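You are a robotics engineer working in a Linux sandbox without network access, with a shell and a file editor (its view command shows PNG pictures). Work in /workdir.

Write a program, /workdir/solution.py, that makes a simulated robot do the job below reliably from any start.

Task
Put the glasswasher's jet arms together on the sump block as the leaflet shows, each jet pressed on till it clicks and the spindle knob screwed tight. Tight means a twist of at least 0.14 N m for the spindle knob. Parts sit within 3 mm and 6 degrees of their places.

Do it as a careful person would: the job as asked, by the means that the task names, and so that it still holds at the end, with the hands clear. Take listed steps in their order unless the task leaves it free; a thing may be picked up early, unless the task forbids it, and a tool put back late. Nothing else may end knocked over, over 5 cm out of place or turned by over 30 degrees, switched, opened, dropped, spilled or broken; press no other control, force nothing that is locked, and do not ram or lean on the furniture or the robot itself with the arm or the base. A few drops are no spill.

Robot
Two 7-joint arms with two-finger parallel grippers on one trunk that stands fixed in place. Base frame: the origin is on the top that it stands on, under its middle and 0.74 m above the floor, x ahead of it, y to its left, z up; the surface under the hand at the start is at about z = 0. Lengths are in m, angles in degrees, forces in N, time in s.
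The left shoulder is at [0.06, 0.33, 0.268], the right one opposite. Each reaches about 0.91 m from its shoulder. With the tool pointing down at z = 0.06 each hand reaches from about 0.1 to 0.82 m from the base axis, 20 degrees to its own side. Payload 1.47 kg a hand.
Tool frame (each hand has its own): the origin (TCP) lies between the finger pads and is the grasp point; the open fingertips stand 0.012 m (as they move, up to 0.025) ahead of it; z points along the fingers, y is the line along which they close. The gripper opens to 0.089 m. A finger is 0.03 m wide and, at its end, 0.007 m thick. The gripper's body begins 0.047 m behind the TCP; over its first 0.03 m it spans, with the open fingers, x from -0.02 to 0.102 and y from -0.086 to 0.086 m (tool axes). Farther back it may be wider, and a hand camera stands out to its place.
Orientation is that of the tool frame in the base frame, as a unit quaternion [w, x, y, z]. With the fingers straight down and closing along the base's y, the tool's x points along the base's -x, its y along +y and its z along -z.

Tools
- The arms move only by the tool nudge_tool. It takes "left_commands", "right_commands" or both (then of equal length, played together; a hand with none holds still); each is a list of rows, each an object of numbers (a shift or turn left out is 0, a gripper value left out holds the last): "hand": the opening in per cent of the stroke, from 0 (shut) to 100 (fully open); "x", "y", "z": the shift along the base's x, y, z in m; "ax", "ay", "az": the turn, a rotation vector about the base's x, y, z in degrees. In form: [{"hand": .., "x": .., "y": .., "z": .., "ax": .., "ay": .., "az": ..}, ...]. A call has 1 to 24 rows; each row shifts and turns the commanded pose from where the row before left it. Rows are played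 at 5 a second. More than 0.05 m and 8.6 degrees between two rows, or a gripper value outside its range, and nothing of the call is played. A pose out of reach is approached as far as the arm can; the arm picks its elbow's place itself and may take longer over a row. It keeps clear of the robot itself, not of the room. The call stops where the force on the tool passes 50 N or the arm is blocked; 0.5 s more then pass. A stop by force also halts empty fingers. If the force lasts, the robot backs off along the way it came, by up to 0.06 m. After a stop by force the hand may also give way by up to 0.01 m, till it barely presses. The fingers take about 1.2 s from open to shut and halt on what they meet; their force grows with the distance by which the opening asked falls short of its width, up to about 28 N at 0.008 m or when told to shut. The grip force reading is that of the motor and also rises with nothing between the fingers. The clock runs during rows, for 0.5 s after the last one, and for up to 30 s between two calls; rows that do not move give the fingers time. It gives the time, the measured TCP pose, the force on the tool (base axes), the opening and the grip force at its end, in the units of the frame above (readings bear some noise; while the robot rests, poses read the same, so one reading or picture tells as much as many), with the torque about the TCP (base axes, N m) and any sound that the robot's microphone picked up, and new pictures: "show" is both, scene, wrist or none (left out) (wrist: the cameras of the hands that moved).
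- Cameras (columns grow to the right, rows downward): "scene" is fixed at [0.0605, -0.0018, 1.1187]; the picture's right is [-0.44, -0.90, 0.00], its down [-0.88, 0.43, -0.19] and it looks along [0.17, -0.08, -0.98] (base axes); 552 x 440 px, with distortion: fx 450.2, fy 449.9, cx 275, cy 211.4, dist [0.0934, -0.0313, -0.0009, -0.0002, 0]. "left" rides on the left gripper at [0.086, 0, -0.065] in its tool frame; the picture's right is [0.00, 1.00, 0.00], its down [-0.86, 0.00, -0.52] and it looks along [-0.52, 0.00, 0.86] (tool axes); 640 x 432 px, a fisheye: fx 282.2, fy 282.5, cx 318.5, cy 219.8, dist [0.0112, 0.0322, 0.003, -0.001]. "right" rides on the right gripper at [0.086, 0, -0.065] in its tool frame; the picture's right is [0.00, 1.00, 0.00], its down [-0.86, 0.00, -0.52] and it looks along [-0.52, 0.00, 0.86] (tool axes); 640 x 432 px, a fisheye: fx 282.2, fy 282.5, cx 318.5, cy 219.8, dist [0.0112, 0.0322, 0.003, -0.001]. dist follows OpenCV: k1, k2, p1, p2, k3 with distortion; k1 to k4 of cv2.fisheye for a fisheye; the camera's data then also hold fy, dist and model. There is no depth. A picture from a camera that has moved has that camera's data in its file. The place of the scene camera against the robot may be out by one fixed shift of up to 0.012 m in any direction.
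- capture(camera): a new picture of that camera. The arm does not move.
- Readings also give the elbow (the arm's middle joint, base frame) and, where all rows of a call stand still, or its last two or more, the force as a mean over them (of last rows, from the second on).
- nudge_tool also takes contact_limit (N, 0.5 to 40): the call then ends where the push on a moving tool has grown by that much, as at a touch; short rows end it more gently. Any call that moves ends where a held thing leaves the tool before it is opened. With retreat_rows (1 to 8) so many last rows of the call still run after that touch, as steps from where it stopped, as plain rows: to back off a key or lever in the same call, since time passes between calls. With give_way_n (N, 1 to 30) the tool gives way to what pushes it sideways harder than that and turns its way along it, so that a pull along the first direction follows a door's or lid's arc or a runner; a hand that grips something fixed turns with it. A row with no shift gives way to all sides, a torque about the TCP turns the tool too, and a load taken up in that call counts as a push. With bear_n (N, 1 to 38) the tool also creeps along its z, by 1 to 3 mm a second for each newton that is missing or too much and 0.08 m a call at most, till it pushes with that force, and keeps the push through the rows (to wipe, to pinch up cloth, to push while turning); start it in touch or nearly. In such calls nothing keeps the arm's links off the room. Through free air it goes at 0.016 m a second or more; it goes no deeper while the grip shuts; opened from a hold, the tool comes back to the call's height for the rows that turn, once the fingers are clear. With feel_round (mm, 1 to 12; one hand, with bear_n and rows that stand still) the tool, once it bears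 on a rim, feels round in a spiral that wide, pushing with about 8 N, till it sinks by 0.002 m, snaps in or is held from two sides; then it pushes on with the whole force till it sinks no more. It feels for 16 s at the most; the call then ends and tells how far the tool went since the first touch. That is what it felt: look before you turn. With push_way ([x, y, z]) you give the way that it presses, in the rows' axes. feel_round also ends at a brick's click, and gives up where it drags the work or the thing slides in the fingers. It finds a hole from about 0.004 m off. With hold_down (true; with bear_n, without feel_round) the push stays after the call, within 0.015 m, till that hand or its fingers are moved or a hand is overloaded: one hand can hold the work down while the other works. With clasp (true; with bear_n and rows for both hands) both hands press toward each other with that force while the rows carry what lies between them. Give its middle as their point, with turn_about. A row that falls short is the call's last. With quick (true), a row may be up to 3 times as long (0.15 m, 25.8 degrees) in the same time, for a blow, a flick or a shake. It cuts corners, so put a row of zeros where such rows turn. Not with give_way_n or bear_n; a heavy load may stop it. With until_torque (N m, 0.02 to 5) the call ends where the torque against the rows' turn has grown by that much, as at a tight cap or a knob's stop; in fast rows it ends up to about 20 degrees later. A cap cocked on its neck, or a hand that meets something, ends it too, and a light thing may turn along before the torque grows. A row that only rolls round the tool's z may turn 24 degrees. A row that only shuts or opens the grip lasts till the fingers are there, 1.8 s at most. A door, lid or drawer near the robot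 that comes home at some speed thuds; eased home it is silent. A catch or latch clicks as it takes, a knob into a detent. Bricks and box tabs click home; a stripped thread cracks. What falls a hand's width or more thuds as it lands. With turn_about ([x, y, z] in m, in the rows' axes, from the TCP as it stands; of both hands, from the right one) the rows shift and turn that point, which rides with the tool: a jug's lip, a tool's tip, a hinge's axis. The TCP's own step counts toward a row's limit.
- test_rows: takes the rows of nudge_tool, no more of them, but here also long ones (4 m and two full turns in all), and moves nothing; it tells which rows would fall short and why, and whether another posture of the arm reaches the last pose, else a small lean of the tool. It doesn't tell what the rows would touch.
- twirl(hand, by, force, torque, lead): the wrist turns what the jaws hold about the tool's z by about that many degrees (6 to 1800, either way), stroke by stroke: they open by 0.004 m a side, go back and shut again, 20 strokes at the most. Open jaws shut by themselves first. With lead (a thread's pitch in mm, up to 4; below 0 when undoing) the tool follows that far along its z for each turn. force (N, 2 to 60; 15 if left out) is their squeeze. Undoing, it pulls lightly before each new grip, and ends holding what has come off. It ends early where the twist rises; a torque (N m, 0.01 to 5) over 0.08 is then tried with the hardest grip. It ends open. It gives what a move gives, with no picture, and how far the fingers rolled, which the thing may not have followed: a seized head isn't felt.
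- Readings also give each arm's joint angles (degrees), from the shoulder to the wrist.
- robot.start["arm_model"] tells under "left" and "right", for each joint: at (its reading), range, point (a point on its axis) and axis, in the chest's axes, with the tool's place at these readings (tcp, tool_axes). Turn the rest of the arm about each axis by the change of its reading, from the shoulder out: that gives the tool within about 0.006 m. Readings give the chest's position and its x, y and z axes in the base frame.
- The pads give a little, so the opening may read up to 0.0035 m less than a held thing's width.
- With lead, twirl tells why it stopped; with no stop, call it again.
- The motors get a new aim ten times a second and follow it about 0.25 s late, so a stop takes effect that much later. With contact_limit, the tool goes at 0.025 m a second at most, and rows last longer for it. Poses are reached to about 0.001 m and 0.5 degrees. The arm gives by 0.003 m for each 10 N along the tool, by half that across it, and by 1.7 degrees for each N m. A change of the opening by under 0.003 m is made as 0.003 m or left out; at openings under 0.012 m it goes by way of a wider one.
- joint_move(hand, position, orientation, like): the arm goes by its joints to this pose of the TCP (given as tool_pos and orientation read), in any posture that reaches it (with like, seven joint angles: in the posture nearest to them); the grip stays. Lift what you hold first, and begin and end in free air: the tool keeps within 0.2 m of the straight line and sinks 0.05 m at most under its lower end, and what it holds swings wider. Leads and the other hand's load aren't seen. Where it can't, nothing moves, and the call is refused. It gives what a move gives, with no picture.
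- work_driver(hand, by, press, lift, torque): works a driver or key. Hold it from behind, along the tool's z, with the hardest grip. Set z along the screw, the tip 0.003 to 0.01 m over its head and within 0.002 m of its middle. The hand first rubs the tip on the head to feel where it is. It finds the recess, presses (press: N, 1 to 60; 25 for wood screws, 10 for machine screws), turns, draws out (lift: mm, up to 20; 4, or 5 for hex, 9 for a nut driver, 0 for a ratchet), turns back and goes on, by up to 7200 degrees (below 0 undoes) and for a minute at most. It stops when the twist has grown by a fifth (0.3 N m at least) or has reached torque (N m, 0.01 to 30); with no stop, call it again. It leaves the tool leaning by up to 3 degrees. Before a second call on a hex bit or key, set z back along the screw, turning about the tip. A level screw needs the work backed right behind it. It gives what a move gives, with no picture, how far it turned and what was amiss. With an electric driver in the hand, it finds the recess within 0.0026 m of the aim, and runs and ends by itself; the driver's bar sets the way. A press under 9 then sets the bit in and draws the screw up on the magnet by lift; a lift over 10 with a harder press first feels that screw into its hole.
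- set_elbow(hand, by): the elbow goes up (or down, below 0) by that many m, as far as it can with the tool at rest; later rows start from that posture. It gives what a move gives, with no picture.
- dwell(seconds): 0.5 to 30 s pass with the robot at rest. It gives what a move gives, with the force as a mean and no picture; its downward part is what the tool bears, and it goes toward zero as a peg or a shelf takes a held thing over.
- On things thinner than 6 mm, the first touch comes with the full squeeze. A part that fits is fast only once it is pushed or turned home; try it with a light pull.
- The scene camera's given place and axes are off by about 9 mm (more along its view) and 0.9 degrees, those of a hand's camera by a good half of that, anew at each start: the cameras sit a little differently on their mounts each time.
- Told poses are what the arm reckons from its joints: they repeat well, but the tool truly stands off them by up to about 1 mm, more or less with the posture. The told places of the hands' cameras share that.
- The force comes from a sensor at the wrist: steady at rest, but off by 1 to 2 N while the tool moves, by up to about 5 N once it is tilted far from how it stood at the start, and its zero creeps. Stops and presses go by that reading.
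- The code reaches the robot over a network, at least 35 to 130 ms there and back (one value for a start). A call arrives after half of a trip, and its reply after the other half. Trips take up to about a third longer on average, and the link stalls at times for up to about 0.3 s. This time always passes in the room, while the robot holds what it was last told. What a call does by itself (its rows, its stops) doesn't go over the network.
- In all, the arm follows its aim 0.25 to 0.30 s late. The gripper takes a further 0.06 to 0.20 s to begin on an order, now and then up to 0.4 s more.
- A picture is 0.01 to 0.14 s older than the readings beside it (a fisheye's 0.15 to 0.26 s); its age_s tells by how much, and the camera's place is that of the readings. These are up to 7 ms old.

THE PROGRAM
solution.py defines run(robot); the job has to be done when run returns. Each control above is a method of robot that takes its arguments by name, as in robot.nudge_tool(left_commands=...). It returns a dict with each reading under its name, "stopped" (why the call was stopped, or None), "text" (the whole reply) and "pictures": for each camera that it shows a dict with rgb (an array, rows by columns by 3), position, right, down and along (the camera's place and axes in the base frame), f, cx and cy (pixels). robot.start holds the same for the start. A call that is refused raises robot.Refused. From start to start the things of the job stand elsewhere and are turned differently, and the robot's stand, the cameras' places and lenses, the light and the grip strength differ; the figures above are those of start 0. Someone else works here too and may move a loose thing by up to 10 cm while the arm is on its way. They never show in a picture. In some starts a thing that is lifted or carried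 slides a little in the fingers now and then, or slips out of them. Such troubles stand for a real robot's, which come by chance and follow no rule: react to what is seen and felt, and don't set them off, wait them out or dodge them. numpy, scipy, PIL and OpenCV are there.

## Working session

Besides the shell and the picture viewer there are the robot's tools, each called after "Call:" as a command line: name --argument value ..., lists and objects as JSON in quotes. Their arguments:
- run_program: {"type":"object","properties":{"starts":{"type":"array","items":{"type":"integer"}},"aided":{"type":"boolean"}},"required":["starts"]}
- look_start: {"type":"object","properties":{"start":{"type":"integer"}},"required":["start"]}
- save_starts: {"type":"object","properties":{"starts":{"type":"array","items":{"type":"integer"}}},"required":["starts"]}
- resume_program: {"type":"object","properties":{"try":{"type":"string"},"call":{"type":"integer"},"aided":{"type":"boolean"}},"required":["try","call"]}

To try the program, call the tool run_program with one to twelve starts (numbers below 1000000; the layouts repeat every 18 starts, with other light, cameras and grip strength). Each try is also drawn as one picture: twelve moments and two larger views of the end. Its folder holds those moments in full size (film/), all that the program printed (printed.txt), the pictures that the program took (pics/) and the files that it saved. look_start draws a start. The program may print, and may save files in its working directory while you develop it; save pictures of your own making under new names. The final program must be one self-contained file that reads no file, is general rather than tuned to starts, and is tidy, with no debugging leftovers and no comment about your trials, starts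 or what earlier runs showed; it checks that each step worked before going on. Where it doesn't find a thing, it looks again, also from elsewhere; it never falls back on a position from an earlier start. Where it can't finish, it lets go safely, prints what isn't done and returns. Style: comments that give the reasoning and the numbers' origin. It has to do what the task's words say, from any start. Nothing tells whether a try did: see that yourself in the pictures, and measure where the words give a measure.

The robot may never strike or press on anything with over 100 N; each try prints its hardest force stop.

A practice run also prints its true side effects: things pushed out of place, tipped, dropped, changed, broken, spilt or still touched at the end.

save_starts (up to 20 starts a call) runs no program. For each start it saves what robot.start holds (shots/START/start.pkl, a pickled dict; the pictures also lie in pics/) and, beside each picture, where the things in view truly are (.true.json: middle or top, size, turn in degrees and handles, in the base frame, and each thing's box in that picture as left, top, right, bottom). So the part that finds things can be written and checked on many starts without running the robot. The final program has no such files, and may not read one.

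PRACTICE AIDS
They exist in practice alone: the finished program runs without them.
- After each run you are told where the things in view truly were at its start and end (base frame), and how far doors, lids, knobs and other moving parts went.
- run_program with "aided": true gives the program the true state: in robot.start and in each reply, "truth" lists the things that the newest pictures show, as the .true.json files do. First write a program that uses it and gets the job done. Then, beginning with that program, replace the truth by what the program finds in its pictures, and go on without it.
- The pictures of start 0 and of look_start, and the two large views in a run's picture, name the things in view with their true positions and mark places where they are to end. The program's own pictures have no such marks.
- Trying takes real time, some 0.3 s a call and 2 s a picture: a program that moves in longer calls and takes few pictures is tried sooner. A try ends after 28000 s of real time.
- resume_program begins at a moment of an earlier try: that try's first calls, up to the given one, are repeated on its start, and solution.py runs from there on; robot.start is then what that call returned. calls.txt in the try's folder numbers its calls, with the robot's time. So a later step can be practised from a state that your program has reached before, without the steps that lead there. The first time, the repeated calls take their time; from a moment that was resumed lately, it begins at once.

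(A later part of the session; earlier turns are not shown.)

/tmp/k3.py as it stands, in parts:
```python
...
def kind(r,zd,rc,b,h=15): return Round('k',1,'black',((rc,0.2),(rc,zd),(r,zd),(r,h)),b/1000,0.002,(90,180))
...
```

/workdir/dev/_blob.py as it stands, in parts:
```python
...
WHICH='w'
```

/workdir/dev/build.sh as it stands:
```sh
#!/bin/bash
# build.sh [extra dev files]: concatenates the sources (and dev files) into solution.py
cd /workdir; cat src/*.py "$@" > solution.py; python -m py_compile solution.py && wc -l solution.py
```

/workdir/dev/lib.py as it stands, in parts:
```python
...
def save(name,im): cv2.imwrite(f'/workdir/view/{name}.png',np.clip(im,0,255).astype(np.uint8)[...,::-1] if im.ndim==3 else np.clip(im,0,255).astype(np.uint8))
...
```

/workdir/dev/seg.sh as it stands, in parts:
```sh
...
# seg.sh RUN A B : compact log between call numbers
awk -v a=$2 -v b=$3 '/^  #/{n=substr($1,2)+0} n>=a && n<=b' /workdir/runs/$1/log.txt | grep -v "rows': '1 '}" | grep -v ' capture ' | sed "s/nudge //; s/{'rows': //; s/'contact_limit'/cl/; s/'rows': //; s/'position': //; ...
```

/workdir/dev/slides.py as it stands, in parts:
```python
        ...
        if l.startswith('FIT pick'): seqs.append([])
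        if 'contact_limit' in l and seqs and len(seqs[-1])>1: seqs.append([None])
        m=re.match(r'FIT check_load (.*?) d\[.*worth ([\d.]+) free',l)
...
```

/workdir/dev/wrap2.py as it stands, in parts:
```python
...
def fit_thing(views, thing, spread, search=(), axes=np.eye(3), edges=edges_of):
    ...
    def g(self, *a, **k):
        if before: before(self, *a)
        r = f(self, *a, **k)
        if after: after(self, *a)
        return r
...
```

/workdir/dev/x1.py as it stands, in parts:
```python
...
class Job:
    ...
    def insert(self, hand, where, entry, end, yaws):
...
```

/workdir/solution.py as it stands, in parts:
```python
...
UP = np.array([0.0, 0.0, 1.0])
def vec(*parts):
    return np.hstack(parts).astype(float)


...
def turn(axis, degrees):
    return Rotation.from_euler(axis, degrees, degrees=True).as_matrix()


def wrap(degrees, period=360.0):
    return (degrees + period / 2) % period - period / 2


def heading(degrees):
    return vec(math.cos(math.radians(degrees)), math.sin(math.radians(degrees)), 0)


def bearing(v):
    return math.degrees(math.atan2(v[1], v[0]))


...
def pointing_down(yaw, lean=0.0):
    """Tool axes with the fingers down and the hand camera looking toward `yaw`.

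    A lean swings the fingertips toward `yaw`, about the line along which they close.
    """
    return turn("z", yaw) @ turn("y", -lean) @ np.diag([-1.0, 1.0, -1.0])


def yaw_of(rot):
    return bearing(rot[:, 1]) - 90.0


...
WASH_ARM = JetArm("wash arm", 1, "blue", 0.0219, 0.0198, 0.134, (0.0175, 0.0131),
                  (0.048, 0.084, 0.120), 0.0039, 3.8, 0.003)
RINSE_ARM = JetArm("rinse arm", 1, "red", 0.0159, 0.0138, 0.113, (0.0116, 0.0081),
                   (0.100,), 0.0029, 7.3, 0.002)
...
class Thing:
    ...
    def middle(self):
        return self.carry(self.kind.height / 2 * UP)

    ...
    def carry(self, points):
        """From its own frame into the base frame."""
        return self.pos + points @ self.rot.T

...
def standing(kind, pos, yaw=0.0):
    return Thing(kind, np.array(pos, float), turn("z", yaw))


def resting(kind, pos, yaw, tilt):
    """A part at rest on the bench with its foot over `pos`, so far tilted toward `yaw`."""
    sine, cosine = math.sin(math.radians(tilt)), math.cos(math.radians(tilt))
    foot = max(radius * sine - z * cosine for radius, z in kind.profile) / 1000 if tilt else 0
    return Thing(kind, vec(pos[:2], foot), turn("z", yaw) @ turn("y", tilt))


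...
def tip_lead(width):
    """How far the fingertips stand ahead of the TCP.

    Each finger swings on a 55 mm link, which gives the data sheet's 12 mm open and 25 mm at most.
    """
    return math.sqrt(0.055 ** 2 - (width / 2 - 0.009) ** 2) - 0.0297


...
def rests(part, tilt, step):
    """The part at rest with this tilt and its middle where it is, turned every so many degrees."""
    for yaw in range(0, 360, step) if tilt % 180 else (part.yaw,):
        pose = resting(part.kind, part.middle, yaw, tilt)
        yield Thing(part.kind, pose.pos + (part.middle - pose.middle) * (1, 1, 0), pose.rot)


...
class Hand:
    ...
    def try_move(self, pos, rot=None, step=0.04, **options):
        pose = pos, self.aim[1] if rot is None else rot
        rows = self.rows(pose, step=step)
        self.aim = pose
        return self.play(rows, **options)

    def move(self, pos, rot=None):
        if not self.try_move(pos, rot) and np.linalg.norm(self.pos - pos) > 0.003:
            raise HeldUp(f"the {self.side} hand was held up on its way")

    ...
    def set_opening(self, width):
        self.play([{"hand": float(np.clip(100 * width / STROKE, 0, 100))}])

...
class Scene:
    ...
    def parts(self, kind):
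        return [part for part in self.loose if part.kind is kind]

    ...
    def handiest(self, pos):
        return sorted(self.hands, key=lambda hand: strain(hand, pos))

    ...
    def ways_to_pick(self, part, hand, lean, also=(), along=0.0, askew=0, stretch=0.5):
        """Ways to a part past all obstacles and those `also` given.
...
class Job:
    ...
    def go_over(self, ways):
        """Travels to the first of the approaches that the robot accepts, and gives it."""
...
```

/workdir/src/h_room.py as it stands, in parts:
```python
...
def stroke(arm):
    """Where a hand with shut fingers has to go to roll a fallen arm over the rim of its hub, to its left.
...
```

```bash
cd /workdir && python -c "
from PIL import Image
ims=[Image.open(f'runs/039_start132/pics/{n}_left.png') for n in (322,337,385,392)]
W=Image.new('RGB',(1280,864))
for i,im in enumerate(ims): W.paste(im,((i%2)*640,(i//2)*432))
W.save('view/a.png')"; cat src/g_hand.py
```

```text
# ------------------------------------------------------------------------------------- hands

class Kinematics:
    """One arm's joints, from the model that the robot gives at the start."""

    def __init__(self, start, side):
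        model = start["arm_model"][side]
        axes, origin = np.array(start["chest axes"], float).T, np.array(start["chest position"])
        self.at = np.radians(model["at"])
        # Near the end of the wrist's roll, or with the wrist straight, the arm swings its elbow.
        limits = np.array(model["range"]) + np.outer([4, 4, 4, 3, 4, 4, 18], (1, -1))
        limits[[2, 4]], limits[5, 0] = ((-30, 30), (-100, 100)), 15
        self.low, self.high = np.radians(limits).T
        self.points = np.array(model["point"]) @ axes.T + origin
        self.axes = unit(np.array(model["axis"]) @ axes.T)
        self.tcp = axes @ model["tcp"] + origin
        self.tool = Rotation.from_matrix(axes @ np.array(model["tool_axes"]).T).as_matrix()
        self.shoulder = self.points[1]

    def forward(self, joints):
        """The tool's place and axes, and each joint's point and axis."""
        rot, shift, points, axes = np.eye(3), np.zeros(3), [], []
        turns = Rotation.from_rotvec(self.axes * (joints - self.at)[:, None]).as_matrix()
        for point, axis, turned in zip(self.points, self.axes, turns):
            points.append(rot @ point + shift)
            axes.append(rot @ axis)
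            rot = rot @ turned
            shift = points[-1] - rot @ point
        return rot @ self.tcp + shift, rot @ self.tool, np.array(points), np.array(axes)

    def drift(self, joints):
        """How far the tool is pushed sideways for each mm that a push from below lifts it.

        It is the joints that give. Taken as equal springs they overstate the drift by about half.
        """
        tcp, _, points, axes = self.forward(joints)
        slopes = np.cross(axes, tcp - points)
        give = slopes.T @ slopes[:, 2]
        return 0.65 * vec(give[:2], 0) / give[2]

    def solve(self, pos, rot):
        """Joint angles for a pose, with the elbow above the arm as its own control likes it."""
        joints = np.radians([0.0, -20, 0, 130, 0, 65, 0])
        swing = bearing(pos - self.shoulder) - bearing(self.forward(joints)[0] - self.shoulder)
        joints[0] = math.radians(wrap(swing)) * np.sign(self.axes[0, 2])
        _, tool, _, axes = self.forward(joints)
        joints[6] = np.clip(Rotation.from_matrix(rot @ tool.T).as_rotvec() @ axes[6], -3, 3)
        ease = vec(1, 1, 0.3, 1, 1, 1, 1)       # the third joint is the one that swings the elbow
        for _ in range(30):
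            tcp, tool, points, axes = self.forward(joints)
            miss = np.r_[pos - tcp, 0.2 * Rotation.from_matrix(rot @ tool.T).as_rotvec()]
            if np.linalg.norm(miss) < 2e-4:
                return joints if (joints > self.low).all() and (joints < self.high).all() else None
            slopes = np.vstack([np.cross(axes, tcp - points).T, 0.2 * axes.T]) * ease
            step = ease * (slopes.T @ np.linalg.solve(slopes @ slopes.T + 1e-4 * np.eye(6), miss))
            joints = joints + step * min(1, 0.3 / np.abs(step).max())
        return None


class Hand:
    """An arm with its gripper and camera."""

    def __init__(self, robot, side):
        self.robot, self.side = robot, side
        self.arm = Kinematics(robot.start, side)
        self.mount = np.zeros(6)
        self.load = None        # what it holds, as a Thing in the tool frame
        self.lean = 0           # the lean with which it took that
        self.girth = 0.0        # the opening at which it holds that
        self.heard = ""
        self.note(robot.start)
        self.aim = self.pos, self.rot       # the commanded pose, to which rows are added

    def note(self, reply):
        self.reply = reply
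        self.pos = np.array(reply[self.side + "_tool_pos"])
        w, x, y, z = reply[self.side + "_orientation"]
        self.rot = Rotation.from_quat([x, y, z, w]).as_matrix()
        self.width = reply[self.side + "_width"]
        self.force = np.array(reply[self.side + "_contact_force"])
        self.joints = np.radians(reply[self.side + "_joint angles"])
        self.heard += str(reply.get("heard", ""))
        return reply

    def check_grip(self):
        if self.load and self.width < self.girth - 0.003:
            name, self.girth = self.load.kind.name, self.width
            # On a thing the grip reads 20 N or more; fingers that are still closing read next to none.
            if self.width > 0.003 and self.reply[self.side + "_grasp_force"] > 10:
                raise Trouble(f"the {name} has slid in the fingers")
            self.load = None
            raise Trouble(f"the {name} is no longer between the fingers")

    def play(self, rows, **options):
        """Plays rows; tells whether they ran to their end."""
        for first in range(0, len(rows), 24):
            commands = {self.side + "_commands": rows[first:first + 24]}
            reply = self.note(self.robot.nudge_tool(**commands, **options))
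            stopped = reply["stopped"] or "out of reach" in reply["text"]
            if stopped or "bear_n" in options:
                self.aim = self.pos, self.rot
            self.check_grip()
            if stopped:
                return False
        return True

    def rows(self, *poses, step=0.04):
        """Rows in straight lines through the poses, within the limits of 0.05 m and 8.6 degrees."""
        rows, here = [], self.aim
        for pos, rot in poses:
            shift = pos - here[0]
            spin = Rotation.from_matrix(rot @ here[1].T).as_rotvec(degrees=True)
            count = math.ceil(max(np.linalg.norm(shift) / step, np.linalg.norm(spin) / 8, 1e-6))
            rows += [dict(zip(("x", "y", "z", "ax", "ay", "az"),
                              (vec(shift, spin) / count).tolist()))] * count
            here = pos, rot
        return rows

    def reaches(self, *poses):
        """Whether the robot itself would follow straight lines through the poses."""
        rows = self.rows(*poses)[:24]
        return "fall short" not in self.robot.test_rows(**{self.side + "_commands": rows})["text"]

    def try_move(self, pos, rot=None, step=0.04, **options):
        pose = pos, self.aim[1] if rot is None else rot
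        rows = self.rows(pose, step=step)
        self.aim = pose
        return self.play(rows, **options)

    def move(self, pos, rot=None):
        if not self.try_move(pos, rot) and np.linalg.norm(self.pos - pos) > 0.003:
            raise HeldUp(f"the {self.side} hand was held up on its way")

    def straddle(self, pos, rot, kind):
        """Goes down with a finger on either side of a part."""
        if not self.try_move(pos, rot, contact_limit=5) and self.pos[2] > pos[2] + 0.002:
            raise Trouble(f"the fingers met something beside the {kind.name}")

    def lower(self, depth, force, step=0.04):
        """Goes straight down by `depth`, or till it meets that force."""
        return self.try_move(self.aim[0] - depth * UP, step=step, contact_limit=force)

    def press_home(self, depth, force):
        """Goes down by up to `depth` and presses till something snaps, or with that force.

        Gives whether it snapped, and how far under its first height it ended.
        """
        self.play([{}])
        top, idle, self.heard = self.pos[2], self.force[2], ""
        self.lower(depth, 3, step=0.0015)
        # Left to itself the arm would drift outward as it gives and drag the work along. So it
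        # goes in steps of 3 mm, about 4 N each, and aims as far inward as it is made to drift.
        start, drift = self.aim[0], self.arm.drift(self.joints)
        for push in np.arange(0.003, 0.04, 0.003):
            aim = start - push * UP
            if ("snap" in self.heard or self.force[2] - idle > force or top - self.pos[2] > depth + 0.005
                    or not self.try_move(aim - drift * (self.pos[2] - aim[2] - 0.001))):
                break
        # The arm is wound up like a spring, and would jump down if the fingers opened now.
        bottom = self.pos[2]
        self.try_move(vec(start[:2], bottom + 0.002))
        return "snap" in self.heard, top - bottom

    def twirl(self, torque, lead):
        """Screws on what stands between the fingers for a minute; tells whether it got that tight."""
        reply = self.note(self.robot.twirl(hand=self.side, by=1800, force=20, torque=torque, lead=lead))
        self.aim = self.pos, self.rot
        if self.width < 0.003:
            raise Trouble("there is nothing to turn between the fingers")
        return "torque asked" in str(reply["stopped"])

    def set_opening(self, width):
        self.play([{"hand": float(np.clip(100 * width / STROKE, 0, 100))}])

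    def swing(self, joints):
        """Goes to a posture by the joints; tells whether it got there."""
        pos, rot = self.arm.forward(joints)[:2]
        x, y, z, w = Rotation.from_matrix(rot).as_quat().tolist()
        try:
            stopped = self.note(self.robot.joint_move(
                hand=self.side, position=pos.tolist(), orientation=[w, x, y, z],
                like=np.degrees(joints).tolist()))["stopped"]
        except self.robot.Refused:
            return False
        self.aim = (self.pos, self.rot) if stopped else (pos, rot)
        self.check_grip()
        return not stopped

    def look(self):
        # A still row first, since the fisheye's picture is up to 0.26 s old.
        self.play([{}])
        picture = self.robot.capture(camera=self.side)["pictures"][self.side]
        return View(picture, self.pos, self.rot, self.width, self.mount)

    def held(self):
        """Its load in the base frame."""
        return Thing(self.load.kind, self.pos + self.rot @ self.load.pos, self.rot @ self.load.rot)

    def hold(self, thing):
        self.load, self.girth = thing.seen_from(self.pos, self.rot), self.width
```

View /workdir/view/a.png

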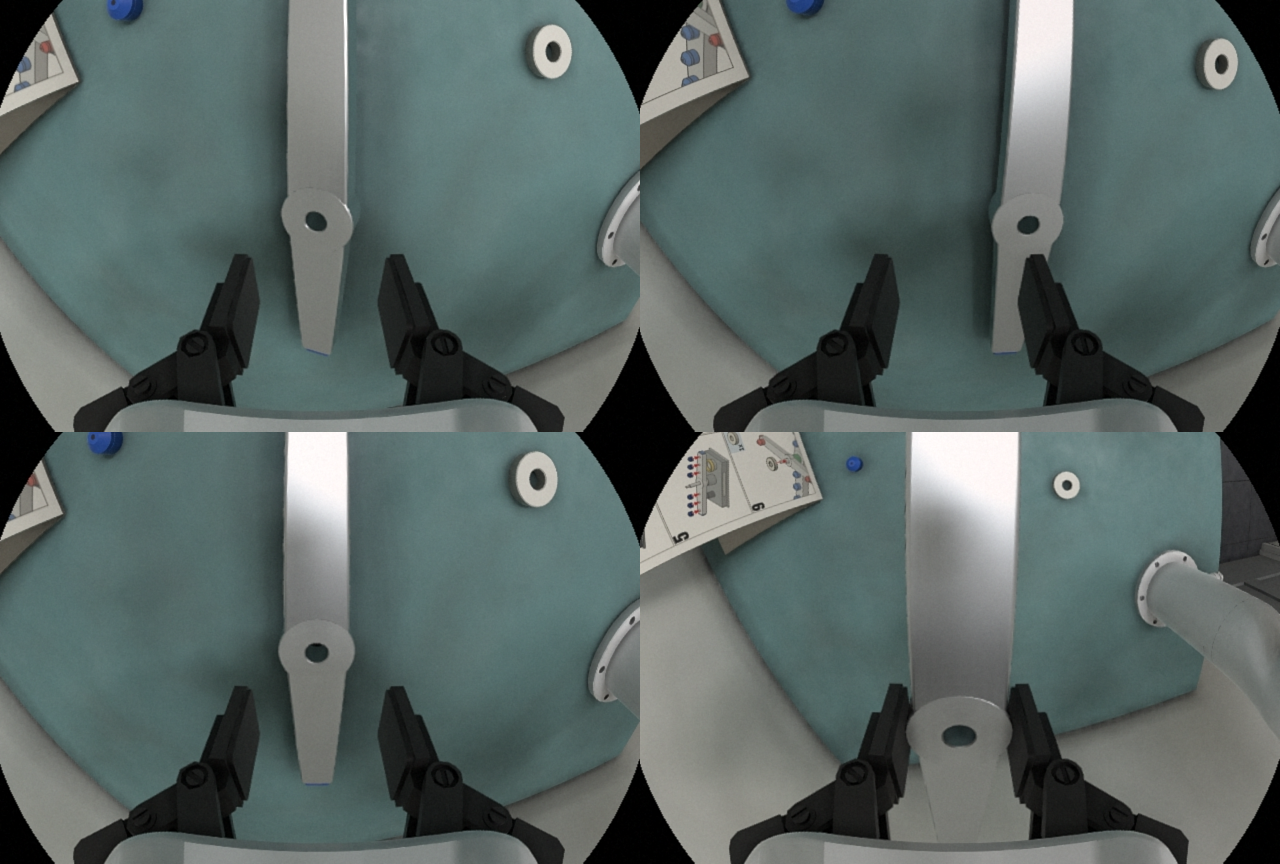

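```bash
cd /workdir && cat > dev/x15.py <<'E'
VARIANTS = ['spiral9', 'push', 'spiral12', 'spiral9']
def path_of(arm, name):
    r, h = arm.kind.radius, arm.kind.height
    if arm.tilt < 120:
        return stroke(arm)
    pivot = vec(0, -r, h)
    if name.startswith('spiral'):
        d = float(name[6:]) / 1000
        spot = vec(0, d - r, 0)
        pts = [vec(0, d + 0.003 - r, -0.003)] + [pivot + turn('x', -a) @ (spot + 0.0015 * UP - pivot) for a in np.linspace(8, arm.tilt - 100, 7)]
        return arm.carry(np.array(pts)) - 0.015 * heading(arm.yaw - 90) * -1 * 1 + tip_lead(0) * UP
    spot = vec(0, r, 0.004)
    pts = [spot + vec(0, 0.005, 0)] + [pivot + turn('x', -a) @ (spot - pivot) for a in np.linspace(0, arm.tilt - 100, 7)]
    return arm.carry(np.array(pts)) - 0.015 * heading(arm.yaw - 90) + tip_lead(0) * UP

def run(robot):
    job = Job(robot); sc = job.scene
    arm = sc.parts(WASH_ARM if WHICH == 'w' else RINSE_ARM)[0]
    way = job.go_over(sc.ways_to_pick(arm, sc.handiest(arm.pos)[0], 0))
    hand = way.hand; rot = way.rot
    def look():
        hand.move(vec(arm.middle[:2], 0.094), rot); hand.set_opening(0.07)
        view = hand.look()
        t = [t for t in robot.truth or [] if t['name'] == arm.kind.name][0]
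        print('TRUTH', t['centre'], t['tilt'])
        mid = vec(t['centre'][:2], 0)
        tilt = min((0, 90, 142, 159, 180), key=lambda x: abs(x - t['tilt']))
        if tilt == 0: return None
        tilt = min(tilt, 159)
        fits = [fit_thing([view], pose, (0.002, 0.002, 0, 0, 1, 1), ((0, 0.006, 0.003), (1, 0.006, 0.0015), (5, 4.2, 0.7)), turn('z', arm.yaw))
                for pose in rests(standing(arm.kind, mid, arm.yaw), tilt, (arm.yaw, arm.yaw + 180))]
        seen = max(fits, key=lambda f: f[1])[0]
        arm.pos, arm.rot = seen.pos, seen.rot
        return True
    for name in VARIANTS:
        if not look(): break
        print('VARIANT', name, np.round(arm.middle * 1000, 1), arm.yaw, arm.tilt)
        path = path_of(arm, name); print(np.round((path - arm.middle * (1, 1, 0)) @ turn('z', arm.yaw) * 1000 - (0, 0, 25), 1)[:, 1:].tolist())
        r = min((pointing_down(arm.yaw + s) for s in (90, -90)), key=lambda r: abs(wrap(yaw_of(r) - bearing(hand.arm.shoulder - arm.pos))))
        hand.set_opening(0); hand.move(vec(path[0][:2], 0.094), r); hand.move(path[0] + 0.01 * UP); hand.move(path[0])
        for p in path[1:]:
            hand.try_move(p, step=0.002, contact_limit=20)
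        hand.move(vec(hand.aim[0][:2], 0.094))
    look()
E
sed -i 's/- 0.015 \* heading(arm.yaw - 90) \* -1 \* 1/+ 0.015 * heading(arm.yaw + 90)/; s/return arm.carry(np.array(pts)) - 0.015 \* heading(arm.yaw - 90) + tip/return arm.carry(np.array(pts)) - 0.015 * heading(arm.yaw + 90) + tip/' dev/x15.py
dev/build.sh dev/_blob.py dev/x15.py dev/wrap.py dev/wrap2.py
python - <<'E'
import sys; sys.path.insert(0,'/workdir')
import solution as S, numpy as np
arm=S.resting(S.WASH_ARM,(0,0),0,159)
print(arm.middle, arm.carry(np.array([[0,-.0219,.0198],[0,-.0219,0],[0,.0219,0],[0,.0219,.0198]])))
for n in ('spiral9','push'): print(np.round(S.path_of(arm,n)*1000-(0,0,25),1))
E
```

```text
2407 solution.py
[ 0.         -0.00354784  0.0170907 ] [[ 0.00000000e+00  1.33497259e-02 -6.93889390e-18]
 [ 0.00000000e+00  2.04454113e-02  1.84848924e-02]
 [ 0.00000000e+00 -2.04454113e-02  3.41814086e-02]
 [ 0.00000000e+00 -2.75410967e-02  1.56965162e-02]]
[[ 0.  25.3 25.1]
 [ 0.  29.4 19.9]
 [ 0.  32.3 19.6]
 [ 0.  35.3 18.7]
 [ 0.  38.  17.5]
 [ 0.  40.6 15.9]
 [ 0.  42.8 13.9]
 [ 0.  44.8 11.6]]
[[ -0.  -41.5  31.8]
 [ -0.  -36.9  30. ]
 [ -0.  -31.2  35.6]
 [ -0.  -24.6  40.1]
 [ -0.  -17.3  43.4]
 [ -0.   -9.6  45.4]
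 [ -0.   -1.6  46.1]
 [ -0.    6.3  45.4]]
```

Call:
resume_program --try "038_start132" --call 276 --aided true

```text
start 132: the program ran to its end; ended at 492 s after 72 calls; force stops 0; side effects: sa wash was dropped, not set down; sa rinse was dropped, not set down; picture: runs/040_start132/film.png
truly, at the start (base frame, m): filter middle [0.53, -0.538, 0.025], turned -137.0 degrees; overflow pipe middle [0.217, -0.581, 0.026], turned -107.0 degrees; slip ring middle [0.277, 0.034, 0.005], turned 43.0 degrees; slip ring middle [0.212, 0.154, 0.005], turned 19.0 degrees; wash arm middle [0.42, 0.312, 0.014], turned 79.0 degrees; spacer middle [0.303, -0.378, 0.011], turned 36.0 degrees; rinse arm middle [0.336, 0.248, 0.011], turned -91.0 degrees; blue jet middle [0.443, -0.188, 0.009], turned -161.0 degrees; blue jet middle [0.45, 0.056, 0.009], turned -10.0 degrees; blue jet middle [0.229, -0.027, 0.009], turned -7.0 degrees; blue jet middle [0.174, -0.07, 0.009], turned -142.0 degrees; blue jet middle [0.442, -0.059, 0.009], turned 135.0 degrees; blue jet middle [0.159, 0.065, 0.009], turned 164.0 degrees; red jet middle [0.431, -0.348, 0.009], turned -77.0 degrees; red jet middle [0.125, -0.266, 0.009], turned -145.0 degrees; spindle knob middle [0.522, -0.438, 0.008], turned 125.0 degrees
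truly, at the end (base frame, m): filter middle [0.53, -0.538, 0.025], turned -137.0 degrees; overflow pipe middle [0.217, -0.581, 0.026], turned -107.0 degrees; slip ring middle [0.277, 0.034, 0.005], turned 43.0 degrees; slip ring middle [0.212, 0.154, 0.005], turned 19.0 degrees; wash arm middle [0.384, 0.217, 0.014], turned 72.0 degrees; spacer middle [0.303, -0.378, 0.011], turned 36.0 degrees; rinse arm middle [0.33, -0.54, 0.011], turned 135.0 degrees; blue jet middle [0.443, -0.188, 0.009], turned -161.0 degrees; blue jet middle [0.45, 0.056, 0.009], turned -10.0 degrees; blue jet middle [0.229, -0.027, 0.009], turned -7.0 degrees; blue jet middle [0.174, -0.07, 0.009], turned -142.0 degrees; blue jet middle [0.442, -0.059, 0.009], turned 135.0 degrees; blue jet middle [0.159, 0.065, 0.009], turned 164.0 degrees; red jet middle [0.431, -0.348, 0.009], turned -77.0 degrees; red jet middle [0.125, -0.266, 0.009], turned -145.0 degrees; spindle knob middle [0.522, -0.438, 0.008], turned 125.0 degrees
```

```bash
cd /workdir && grep -v '^FIT' runs/040_start132/log.txt | grep -v "rows': '1 '}\|capture" | sed "s/nudge //; s/{'rows': //; s/'contact_limit'/cl/; s/'rows': //; s/'position': //; s/, / /g; s/'//g; s/}//g; s/ t[0-9]* / /; s/  */ /g" | cut -c1-150 | grep -v 'hand=\| z[+-][0-9][0-9]\.' | head -70
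```

```text
mount left [-1.206 2.154 -4.482 -0.124 0.517 -0.139]
mount right [ 4.593 0.096 -2.034 0.18 -0.094 -0.192]
 #1 joint r {[0.174 -0.575 0.33] -> [173.3 -574.7 329.9] F[-0.5 0.2 0.5] T[-0.04 -0.07 0.0] w88.5 g0 
 #2 joint l {[0.386 0.218 0.29] -> [385.8 217.0 290.2] F[0.4 -1.0 0.1] T[0.11 0.05 0.0] w88.8 g0 
 #5 l 5 z-196 -> [385.8 217.4 94.2] F[0.1 -0.7 -0.3] T[0.08 0.01 0.01] w55.7 g0 
TRUTH [0.382 0.218 0.014] 160
VARIANT spiral9 [382.6 216.7 17.1] -107.81656531779304 158.99986426750897
[[28.9 25.1] [32.9 19.9] [35.9 19.6] [38.8 18.7] [41.6 17.5] [44.1 15.9] [46.4 13.9] [48.4 11.6]]
 #10 l 12 x+24.4 y-9.7 az+90 -> [410.1 207.8 93.5] F[0.1 -0.5 -0.4] T[0.07 0.01 0.0] w0.0 g22 
 #12 l 1 z-10 -> [410.0 207.8 49.7] F[0.2 -0.6 -0.1] T[0.07 0.02 0.0] w0.0 g23 
 #13 l {cl: 20 4 x+3.8 y-1.2 z-5.2 -> [413.7 206.2 45.4] F[0.5 -0.6 1.3] T[0.06 0.04 0.0] w0.0 g22 
 #14 l {cl: 20 2 x+2.9 y-0.9 z-0.4 -> [416.2 205.3 44.7] F[0.1 -0.6 0.8] T[0.1 0.05 0.0] w0.0 g23 
 #15 l {cl: 20 2 x+2.8 y-0.9 z-0.8 -> [419.0 205.6 44.0] F[0.3 -0.6 -0.3] T[0.08 0.05 0.0] w0.0 g23 
 #16 l {cl: 20 2 x+2.6 y-0.8 z-1.2 -> [422.2 204.3 42.5] F[0.3 -0.5 -0.2] T[0.07 0.03 0.0] w0.0 g23 
 #17 l {cl: 20 2 x+2.4 y-0.8 z-1.6 -> [424.4 203.3 41.3] F[0.4 -0.3 -0.2] T[0.04 0.06 0.0] w0.0 g23 
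 #18 l {cl: 20 2 x+2.2 y-0.7 z-2 -> [426.8 202.7 39.0] F[0.2 -0.4 -0.1] T[0.05 0.02 0.01] w0.0 g22 
 #19 l {cl: 20 2 x+1.9 y-0.6 z-2.3 -> [428.0 202.2 36.5] F[0.1 -0.5 -0.1] T[0.07 0.01 0.0] w0.0 g23 
 #21 l 12 x-46 y+14.8 az-90 -> [382.6 216.3 93.8] F[0.2 -0.6 -0.1] T[0.08 0.02 0.0] w0.0 g23 
TRUTH [0.382 0.217 0.014] 160
VARIANT push [382.7 216.7 17.1] -107.88281922671212 158.99991008775942
[[-38.0 31.8] [-33.3 30.0] [-27.6 35.6] [-21.0 40.1] [-13.8 43.4] [-6.1 45.4] [1.9 46.1] [9.9 45.4]]
 #26 l 12 x-36.1 y+11.7 az+89.9 -> [347.0 228.4 93.6] F[0.3 -0.6 -0.3] T[0.09 0.03 0.0] w0.0 g22 
 #28 l 1 z-10 -> [346.8 228.5 56.8] F[0.3 -0.3 -0.1] T[0.04 0.04 0.0] w0.0 g22 
 #29 l {cl: 20 3 x+4.4 y-1.4 z-1.8 -> [351.2 226.6 55.1] F[-0.1 -0.4 -0.2] T[0.05 -0.02 0.0] w0.0 g22 
 #30 l {cl: 20 4 x+5.4 y-1.7 z+5.6 -> [356.5 225.8 60.8] F[0.0 -0.6 -0.1] T[0.08 0.0 0.01] w0.0 g22 
 #31 l {cl: 20 4 x+6.3 y-2 z+4.5 -> [363.3 223.3 64.9] F[0.2 -0.4 -0.3] T[0.04 0.02 0.0] w0.0 g22 
 #32 l {cl: 20 4 x+6.9 y-2.2 z+3.3 -> [370.2 220.7 68.6] F[0.2 -0.5 -0.2] T[0.07 0.03 0.0] w0.0 g22 
 #33 l {cl: 20 4 x+7.3 y-2.4 z+2 -> [377.5 219.1 70.0] F[-0.1 -0.5 -0.2] T[0.06 -0.02 0.0] w0.0 g22 
 #34 l {cl: 20 4 x+7.6 y-2.4 z+0.7 -> [384.8 216.1 70.9] F[0.1 -0.3 -0.3] T[0.04 0.0 0.0] w0.0 g22 
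 #35 l {cl: 20 4 x+7.6 y-2.4 z-0.7 -> [391.8 213.8 70.3] F[0.2 -0.3 -0.3] T[0.05 0.03 0.0] w0.0 g22 
 #37 l 12 x-9.4 y+3 az-89.9 -> [382.4 216.1 93.4] F[0.0 -0.7 0.1] T[0.1 0.0 0.0] w0.0 g22 
TRUTH [0.383 0.217 0.014] 160
VARIANT spiral12 [383.8 216.1 17.1] -107.8862836196009 158.99974960947333
[[26.1 26.2] [30.3 21.4] [33.5 21.4] [36.7 20.9] [39.8 20.0] [42.8 18.6] [45.4 16.7] [47.8 14.6]]
 #42 l 12 x+25.9 y-8.6 az+89.9 -> [409.6 207.7 93.4] F[0.1 -0.5 -0.3] T[0.07 0.01 -0.01] w0.0 g22 
 #44 l 1 z-10 -> [409.0 208.0 50.7] F[0.1 -0.6 -0.1] T[0.08 0.01 0.01] w0.0 g22 
 #45 l {cl: 20 4 x+4 y-1.3 z-4.8 -> [413.0 206.5 46.4] F[0.2 -0.6 1.1] T[0.07 0.02 0.0] w0.0 g23 
 #46 l {cl: 20 2 x+3.1 y-1 -> [415.9 205.5 46.0] F[0.0 -0.2 -0.1] T[0.03 -0.01 0.01] w0.0 g23 
 #47 l {cl: 20 2 x+3.1 y-1 z-0.5 -> [418.7 204.4 45.3] F[0.1 -0.3 0.1] T[0.05 0.02 0.01] w0.0 g22 
 #48 l {cl: 20 2 x+3 y-1 z-0.9 -> [422.3 203.3 44.2] F[-0.1 -0.5 -0.2] T[0.07 -0.01 0.0] w0.0 g23 
 #49 l {cl: 20 2 x+2.8 y-0.9 z-1.4 -> [424.5 202.4 43.1] F[0.3 -0.4 -0.1] T[0.05 0.04 0.0] w0.0 g23 
 #50 l {cl: 20 2 x+2.6 y-0.8 z-1.8 -> [428.2 202.5 41.7] F[0.0 -0.3 -0.2] T[0.04 -0.01 0.0] w0.0 g23 
 #51 l {cl: 20 2 x+2.3 y-0.7 z-2.2 -> [429.5 201.0 39.1] F[0.2 -0.4 -0.2] T[0.06 0.02 0.01] w0.0 g22 
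 #53 l 12 x-45.5 y+14.7 az-89.9 -> [384.0 215.4 93.4] F[0.4 -0.5 -0.2] T[0.07 0.05 0.01] w0.0 g22 
TRUTH [0.383 0.217 0.014] 160
VARIANT spiral9 [384. 216.1 17.1] -107.97430358229008 159.00000403369984
[[28.9 25.1] [32.9 19.9] [35.9 19.6] [38.8 18.7] [41.6 17.5] [44.1 15.9] [46.4 13.9] [48.4 11.6]]
 #58 l 12 x+27.6 y-8.9 az+89.9 -> [411.4 207.2 93.7] F[0.0 -0.4 0.2] T[0.05 0.0 0.01] w0.0 g20 
 #60 l 1 z-10 -> [411.3 207.2 49.8] F[0.2 -0.4 0.1] T[0.05 0.03 0.01] w0.0 g20 
 #61 l {cl: 20 4 x+3.8 y-1.2 z-5.2 -> [415.7 205.3 45.1] F[0.2 -0.6 1.6] T[0.04 0.03 0.02] w0.0 g22 
 #62 l {cl: 20 2 x+2.9 y-0.9 z-0.4 -> [417.9 204.5 44.6] F[0.6 -0.6 0.4] T[0.05 0.03 0.01] w0.0 g21 
 #63 l {cl: 20 2 x+2.8 y-0.9 z-0.8 -> [421.1 204.4 43.5] F[0.2 -0.5 0.0] T[0.07 0.03 0.0] w0.0 g20 
 #64 l {cl: 20 2 x+2.6 y-0.9 z-1.2 -> [423.8 203.1 42.1] F[0.0 -0.6 -0.2] T[0.07 -0.01 0.01] w0.0 g20 
 #65 l {cl: 20 2 x+2.4 y-0.8 z-1.6 -> [426.2 202.3 40.8] F[0.2 -0.6 -0.1] T[0.09 0.03 0.01] w0.0 g20 
 #66 l {cl: 20 2 x+2.2 y-0.7 z-2 -> [428.1 201.5 38.1] F[0.2 -0.6 -0.1] T[0.1 0.03 0.01] w0.0 g20 
 #67 l {cl: 20 2 x+1.9 y-0.6 z-2.3 -> [430.7 200.7 35.8] F[0.2 -0.5 -0.1] T[0.06 0.02 -0.01] w0.0 g20 
 #69 l 12 x-46 y+14.9 az-89.9 -> [384.2 215.8 93.0] F[0.1 -0.7 -0.2] T[0.1 0.02 0.0] w0.0 g20 
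TRUTH [0.384 0.217 0.014] 160
cpu 1
```

```bash
cd /workdir && python - <<'E'
s=open('dev/x15.py').read()
a=s.index("    if name.startswith('spiral')"); b=s.index("def run")
s=s[:a]+'''    if name.startswith('spiral'):
        d = float(name[6:]) / 1000
        spot = vec(0, d - r, -0.005)
        pts = [spot + vec(0, 0.003, -0.003)] + [pivot + turn('x', -a) @ (spot + 0.0015 * UP - pivot) for a in np.linspace(8, arm.tilt - 100, 7)]
        return arm.carry(np.array(pts)) + 0.010 * heading(arm.yaw + 90) + (tip_lead(0) - 0.005) * UP
    spot = vec(0, r + 0.003, 0.008)
    pts = [spot + vec(0, 0.007, 0)] + [pivot + turn('x', -a) @ (spot - pivot) for a in np.linspace(0, arm.tilt - 100, 7)]
    return arm.carry(np.array(pts)) - 0.010 * heading(arm.yaw + 90) + (tip_lead(0) - 0.005) * UP

'''+s[b:]
s=s.replace("['spiral9', 'push', 'spiral12', 'spiral9']","['spiral8', 'push', 'spiral11', 'spiral8', 'spiral8']")
open('dev/x15.py','w').write(s)
E
dev/build.sh dev/_blob.py dev/x15.py dev/wrap.py dev/wrap2.py
cat > dev/lg.sh <<'E'
#!/bin/bash
grep -v '^FIT\|^mount' /workdir/runs/$1*/log.txt | grep -v "rows': '1 '}\|capture" | sed "s/nudge //; s/{'rows': //; s/'contact_limit'/cl/; s/'rows': //; s/'position': //; s/, / /g; s/'//g; s/}//g; s/ t[0-9]* / /; s/  */ /g; s/ T\[[^]]*\]//; s/ w0.0 g.*//" | cut -c1-150 | grep -v 'hand=\| z[+-][0-9][0-9]\.\|joint\|az[+-]\|z-10 '
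E
chmod +x dev/lg.sh
```

```text
2407 solution.py
```

Call:
resume_program --try "038_start132" --call 276 --aided true

```text
start 132: the program ran to its end; ended at 515 s after 88 calls; force stops 0; side effects: sa wash was dropped, not set down; sa rinse was dropped, not set down; picture: runs/041_start132/film.png
truly, at the start (base frame, m): filter middle [0.53, -0.538, 0.025], turned -137.0 degrees; overflow pipe middle [0.217, -0.581, 0.026], turned -107.0 degrees; slip ring middle [0.277, 0.034, 0.005], turned 43.0 degrees; slip ring middle [0.212, 0.154, 0.005], turned 19.0 degrees; wash arm middle [0.42, 0.312, 0.014], turned 79.0 degrees; spacer middle [0.303, -0.378, 0.011], turned 36.0 degrees; rinse arm middle [0.336, 0.248, 0.011], turned -91.0 degrees; blue jet middle [0.443, -0.188, 0.009], turned -161.0 degrees; blue jet middle [0.45, 0.056, 0.009], turned -10.0 degrees; blue jet middle [0.229, -0.027, 0.009], turned -7.0 degrees; blue jet middle [0.174, -0.07, 0.009], turned -142.0 degrees; blue jet middle [0.442, -0.059, 0.009], turned 135.0 degrees; blue jet middle [0.159, 0.065, 0.009], turned 164.0 degrees; red jet middle [0.431, -0.348, 0.009], turned -77.0 degrees; red jet middle [0.125, -0.266, 0.009], turned -145.0 degrees; spindle knob middle [0.522, -0.438, 0.008], turned 125.0 degrees
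truly, at the end (base frame, m): filter middle [0.53, -0.538, 0.025], turned -137.0 degrees; overflow pipe middle [0.217, -0.581, 0.026], turned -107.0 degrees; slip ring middle [0.277, 0.034, 0.005], turned 43.0 degrees; slip ring middle [0.212, 0.154, 0.005], turned 19.0 degrees; wash arm middle [0.356, 0.227, 0.014], turned 73.0 degrees; spacer middle [0.303, -0.378, 0.011], turned 36.0 degrees; rinse arm middle [0.33, -0.54, 0.011], turned 135.0 degrees; blue jet middle [0.443, -0.188, 0.009], turned -161.0 degrees; blue jet middle [0.45, 0.056, 0.009], turned -10.0 degrees; blue jet middle [0.229, -0.027, 0.009], turned -7.0 degrees; blue jet middle [0.174, -0.07, 0.009], turned -142.0 degrees; blue jet middle [0.442, -0.059, 0.009], turned 135.0 degrees; blue jet middle [0.159, 0.065, 0.009], turned 164.0 degrees; red jet middle [0.431, -0.348, 0.009], turned -77.0 degrees; red jet middle [0.125, -0.266, 0.009], turned -145.0 degrees; spindle knob middle [0.522, -0.438, 0.008], turned 125.0 degrees
```

```bash
cd /workdir && dev/lg.sh 041
```

```text
 #5 l 5 z-196 -> [385.9 217.4 94.0] F[0.3 -0.9 0.1] w55.7 g0 
TRUTH [0.382 0.218 0.014] 160
VARIANT spiral8 [382.3 216.6 17.1] -107.81899923675131 158.99998420968814
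[[26.6 24.5] [31.2 18.8] [34.7 17.9] [38.1 16.5] [41.2 14.6] [44.0 12.3] [46.5 9.5] [48.5 6.5]]
 #13 l {cl: 20 4 x+4.4 y-1.4 z-5.6 -> [411.8 206.0 46.0] F[-0.8 -0.3 4.8]
 #14 l {cl: 20 2 x+3.4 y-1.1 z-0.9 -> [415.6 204.8 45.1] F[-1.1 -0.1 6.9]
 #15 l {cl: 20 2 x+3.2 y-1 z-1.4 -> [419.3 203.6 44.2] F[0.4 -0.5 6.4]
 #16 l {cl: 20 2 x+3 y-1 z-1.9 -> [423.1 202.5 43.0] F[1.8 -1.2 5.5]
 #17 l {cl: 20 2 x+2.7 y-0.9 z-2.3 -> [422.9 202.7 36.7] F[0.1 -0.3 0.0]
 #18 l {cl: 20 2 x+2.3 y-0.7 z-2.7 -> [426.3 201.4 34.8] F[0.4 -0.3 0.0]
 #19 l {cl: 20 2 x+1.9 y-0.6 z-3.1 -> [428.4 201.5 32.0] F[0.2 -0.6 0.1]
TRUTH [0.362 0.225 0.014] 160
VARIANT push [360.8 224. 17.1] 71.67133338735363 158.9992299800549
[[-39.1 24.9] [-32.6 22.3] [-27.2 28.7] [-20.9 34.0] [-13.8 38.2] [-6.0 41.1] [2.1 42.6] [10.4 42.7]]
 #29 l {cl: 20 4 x-6.2 y+2.1 z-2.5 -> [392.5 212.9 47.8] F[1.0 -0.7 0.8]
 #30 l {cl: 20 5 x-5.1 y+1.7 z+6.3 -> [386.7 214.3 53.9] F[0.6 -0.7 -0.2]
 #31 l {cl: 20 5 x-6 y+2 z+5.3 -> [381.1 216.4 59.9] F[0.1 -0.3 0.1]
 #32 l {cl: 20 5 x-6.8 y+2.3 z+4.2 -> [373.9 218.9 63.5] F[0.0 -0.6 -0.3]
 #33 l {cl: 20 5 x-7.4 y+2.4 z+2.9 -> [366.8 221.5 66.3] F[0.1 -0.5 -0.2]
 #34 l {cl: 20 5 x-7.7 y+2.6 z+1.5 -> [359.1 223.3 68.4] F[0.1 -0.7 -0.5]
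 #35 l {cl: 20 5 x-7.9 y+2.6 z+0.1 -> [351.1 226.3 67.9] F[0.0 -0.5 -0.1]
TRUTH [0.354 0.227 0.014] 160
VARIANT spiral11 [352.6 227.1 17.1] 71.71257745087246 158.99932598602678
[[23.8 25.5] [28.6 20.3] [32.4 19.7] [36.0 18.7] [39.5 17.0] [42.7 14.9] [45.5 12.4] [47.9 9.4]]
 #45 l {cl: 20 4 x-4.5 y+1.5 z-5.3 -> [325.2 235.2 47.0] F[-0.1 -0.5 4.0]
 #46 l {cl: 20 2 x-3.6 y+1.2 z-0.5 -> [321.5 236.5 45.4] F[0.9 -1.0 1.1]
 #47 l {cl: 20 2 x-3.5 y+1.1 z-1.1 -> [317.6 237.8 44.1] F[0.3 -0.4 0.0]
 #48 l {cl: 20 2 x-3.3 y+1.1 z-1.6 -> [316.0 238.5 43.5] F[0.4 -0.6 2.5]
 #49 l {cl: 20 2 x-3 y+1 z-2.1 -> [311.6 238.8 40.1] F[0.6 -0.6 -0.1]
 #50 l {cl: 20 2 x-2.7 y+0.9 z-2.6 -> [309.1 240.1 37.8] F[0.2 -0.8 -0.2]
 #51 l {cl: 20 2 x-2.3 y+0.8 z-2.9 -> [306.7 240.8 34.5] F[0.3 -0.3 -0.3]
TRUTH [0.353 0.227 0.014] 160
VARIANT spiral8 [352.3 227. 17.1] 71.60440065996232 158.99837225435613
[[26.6 24.5] [31.2 18.8] [34.7 17.9] [38.1 16.5] [41.2 14.6] [44.0 12.3] [46.5 9.5] [48.5 6.5]]
 #61 l {cl: 20 4 x-4.4 y+1.4 z-5.6 -> [323.5 234.8 46.4] F[0.8 -0.9 3.7]
 #62 l {cl: 20 2 x-3.4 y+1.1 z-0.9 -> [321.2 235.6 45.8] F[1.2 -1.2 5.9]
 #63 l {cl: 20 2 x-3.2 y+1.1 z-1.4 -> [317.8 237.1 44.2] F[0.9 -1.0 6.3]
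 #64 l {cl: 20 2 x-3 y+1 z-1.9 -> [314.7 238.1 43.5] F[-1.5 -0.6 9.5]
 #65 l {cl: 20 2 x-2.7 y+0.9 z-2.3 -> [309.8 239.9 37.9] F[-1.0 0.0 1.8]
 #66 l {cl: 20 2 x-2.3 y+0.8 z-2.7 -> [308.5 240.3 34.9] F[0.2 -0.5 -0.3]
 #67 l {cl: 20 2 x-1.9 y+0.6 z-3.1 -> [306.3 241.3 31.8] F[0.0 -0.5 0.2]
TRUTH [0.373 0.222 0.014] 160
VARIANT spiral8 [372.9 220.6 17.1] -107.75761798134154 158.99740743110988
[[26.6 24.5] [31.2 18.8] [34.7 17.9] [38.1 16.5] [41.2 14.6] [44.0 12.3] [46.5 9.5] [48.5 6.5]]
 #77 l {cl: 20 4 x+4.4 y-1.4 z-5.6 -> [401.6 209.5 46.3] F[-1.8 0.4 7.8]
 #78 l {cl: 20 2 x+3.4 y-1.1 z-0.9 -> [405.4 208.3 45.0] F[-1.1 0.0 5.3]
 #79 l {cl: 20 2 x+3.2 y-1 z-1.4 -> [409.3 207.0 44.1] F[-0.3 -0.5 6.0]
 #80 l {cl: 20 2 x+3 y-1 z-1.9 -> [412.8 205.7 42.9] F[1.4 -0.9 5.7]
 #81 l {cl: 20 2 x+2.7 y-0.9 z-2.3 -> [413.5 205.8 37.8] F[0.2 -0.5 -0.3]
 #82 l {cl: 20 2 x+2.3 y-0.8 z-2.7 -> [416.4 204.6 34.8] F[0.0 -0.4 -0.4]
 #83 l {cl: 20 2 x+1.9 y-0.6 z-3.1 -> [418.5 203.9 32.4] F[0.3 -0.5 0.0]
TRUTH [0.356 0.227 0.014] 160
cpu 2
```

```bash
cd /workdir && cat src/a_geometry.py dev/ed.py; cp -r src src_bak9
```

```text
import copy
import math
from dataclasses import dataclass
from itertools import chain, product

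import cv2
import numpy as np
from scipy.optimize import least_squares
from scipy.spatial.transform import Rotation


# ---------------------------------------------------------------------------------- geometry

UP = np.array([0.0, 0.0, 1.0])


def vec(*parts):
    return np.hstack(parts).astype(float)


def unit(v):
    return v / np.maximum(np.linalg.norm(v, axis=-1, keepdims=True), 1e-12)


def turn(axis, degrees):
    return Rotation.from_euler(axis, degrees, degrees=True).as_matrix()


def wrap(degrees, period=360.0):
    return (degrees + period / 2) % period - period / 2


def heading(degrees):
    return vec(math.cos(math.radians(degrees)), math.sin(math.radians(degrees)), 0)


def bearing(v):
    return math.degrees(math.atan2(v[1], v[0]))


def apart(a, b):
    """Distance between two places as seen from above."""
    return math.hypot(a[0] - b[0], a[1] - b[1])


def pointing_down(yaw, lean=0.0):
    """Tool axes with the fingers down and the hand camera looking toward `yaw`.

    A lean swings the fingertips toward `yaw`, about the line along which they close.
    """
    return turn("z", yaw) @ turn("y", -lean) @ np.diag([-1.0, 1.0, -1.0])


def yaw_of(rot):
    return bearing(rot[:, 1]) - 90.0


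def lean_of(rot):
    return math.degrees(math.atan2(-rot[2, 0], -rot[2, 2]))


class Trouble(Exception):
    """A step went wrong in a way that its caller has to deal with."""


class HeldUp(Trouble):
    """The robot would not or could not make a move."""


def sub(path, old, new):
    path='/workdir/'+path; s=open(path).read(); assert s.count(old)==1,(path,old,s.count(old)); open(path,'w').write(s.replace(old,new))
def between(path,a,b,new):
    path='/workdir/'+path; s=open(path).read(); i=s.index(a); j=s.index(b,i); open(path,'w').write(s[:i]+new+s[j:])
A,B,C,D,E,F,G,H,I,J=['src/'+n+'.py' for n in 'a_geometry b_kit c_gripper d_view e_shapes f_find g_hand h_room i_scene j_job'.split()]
```

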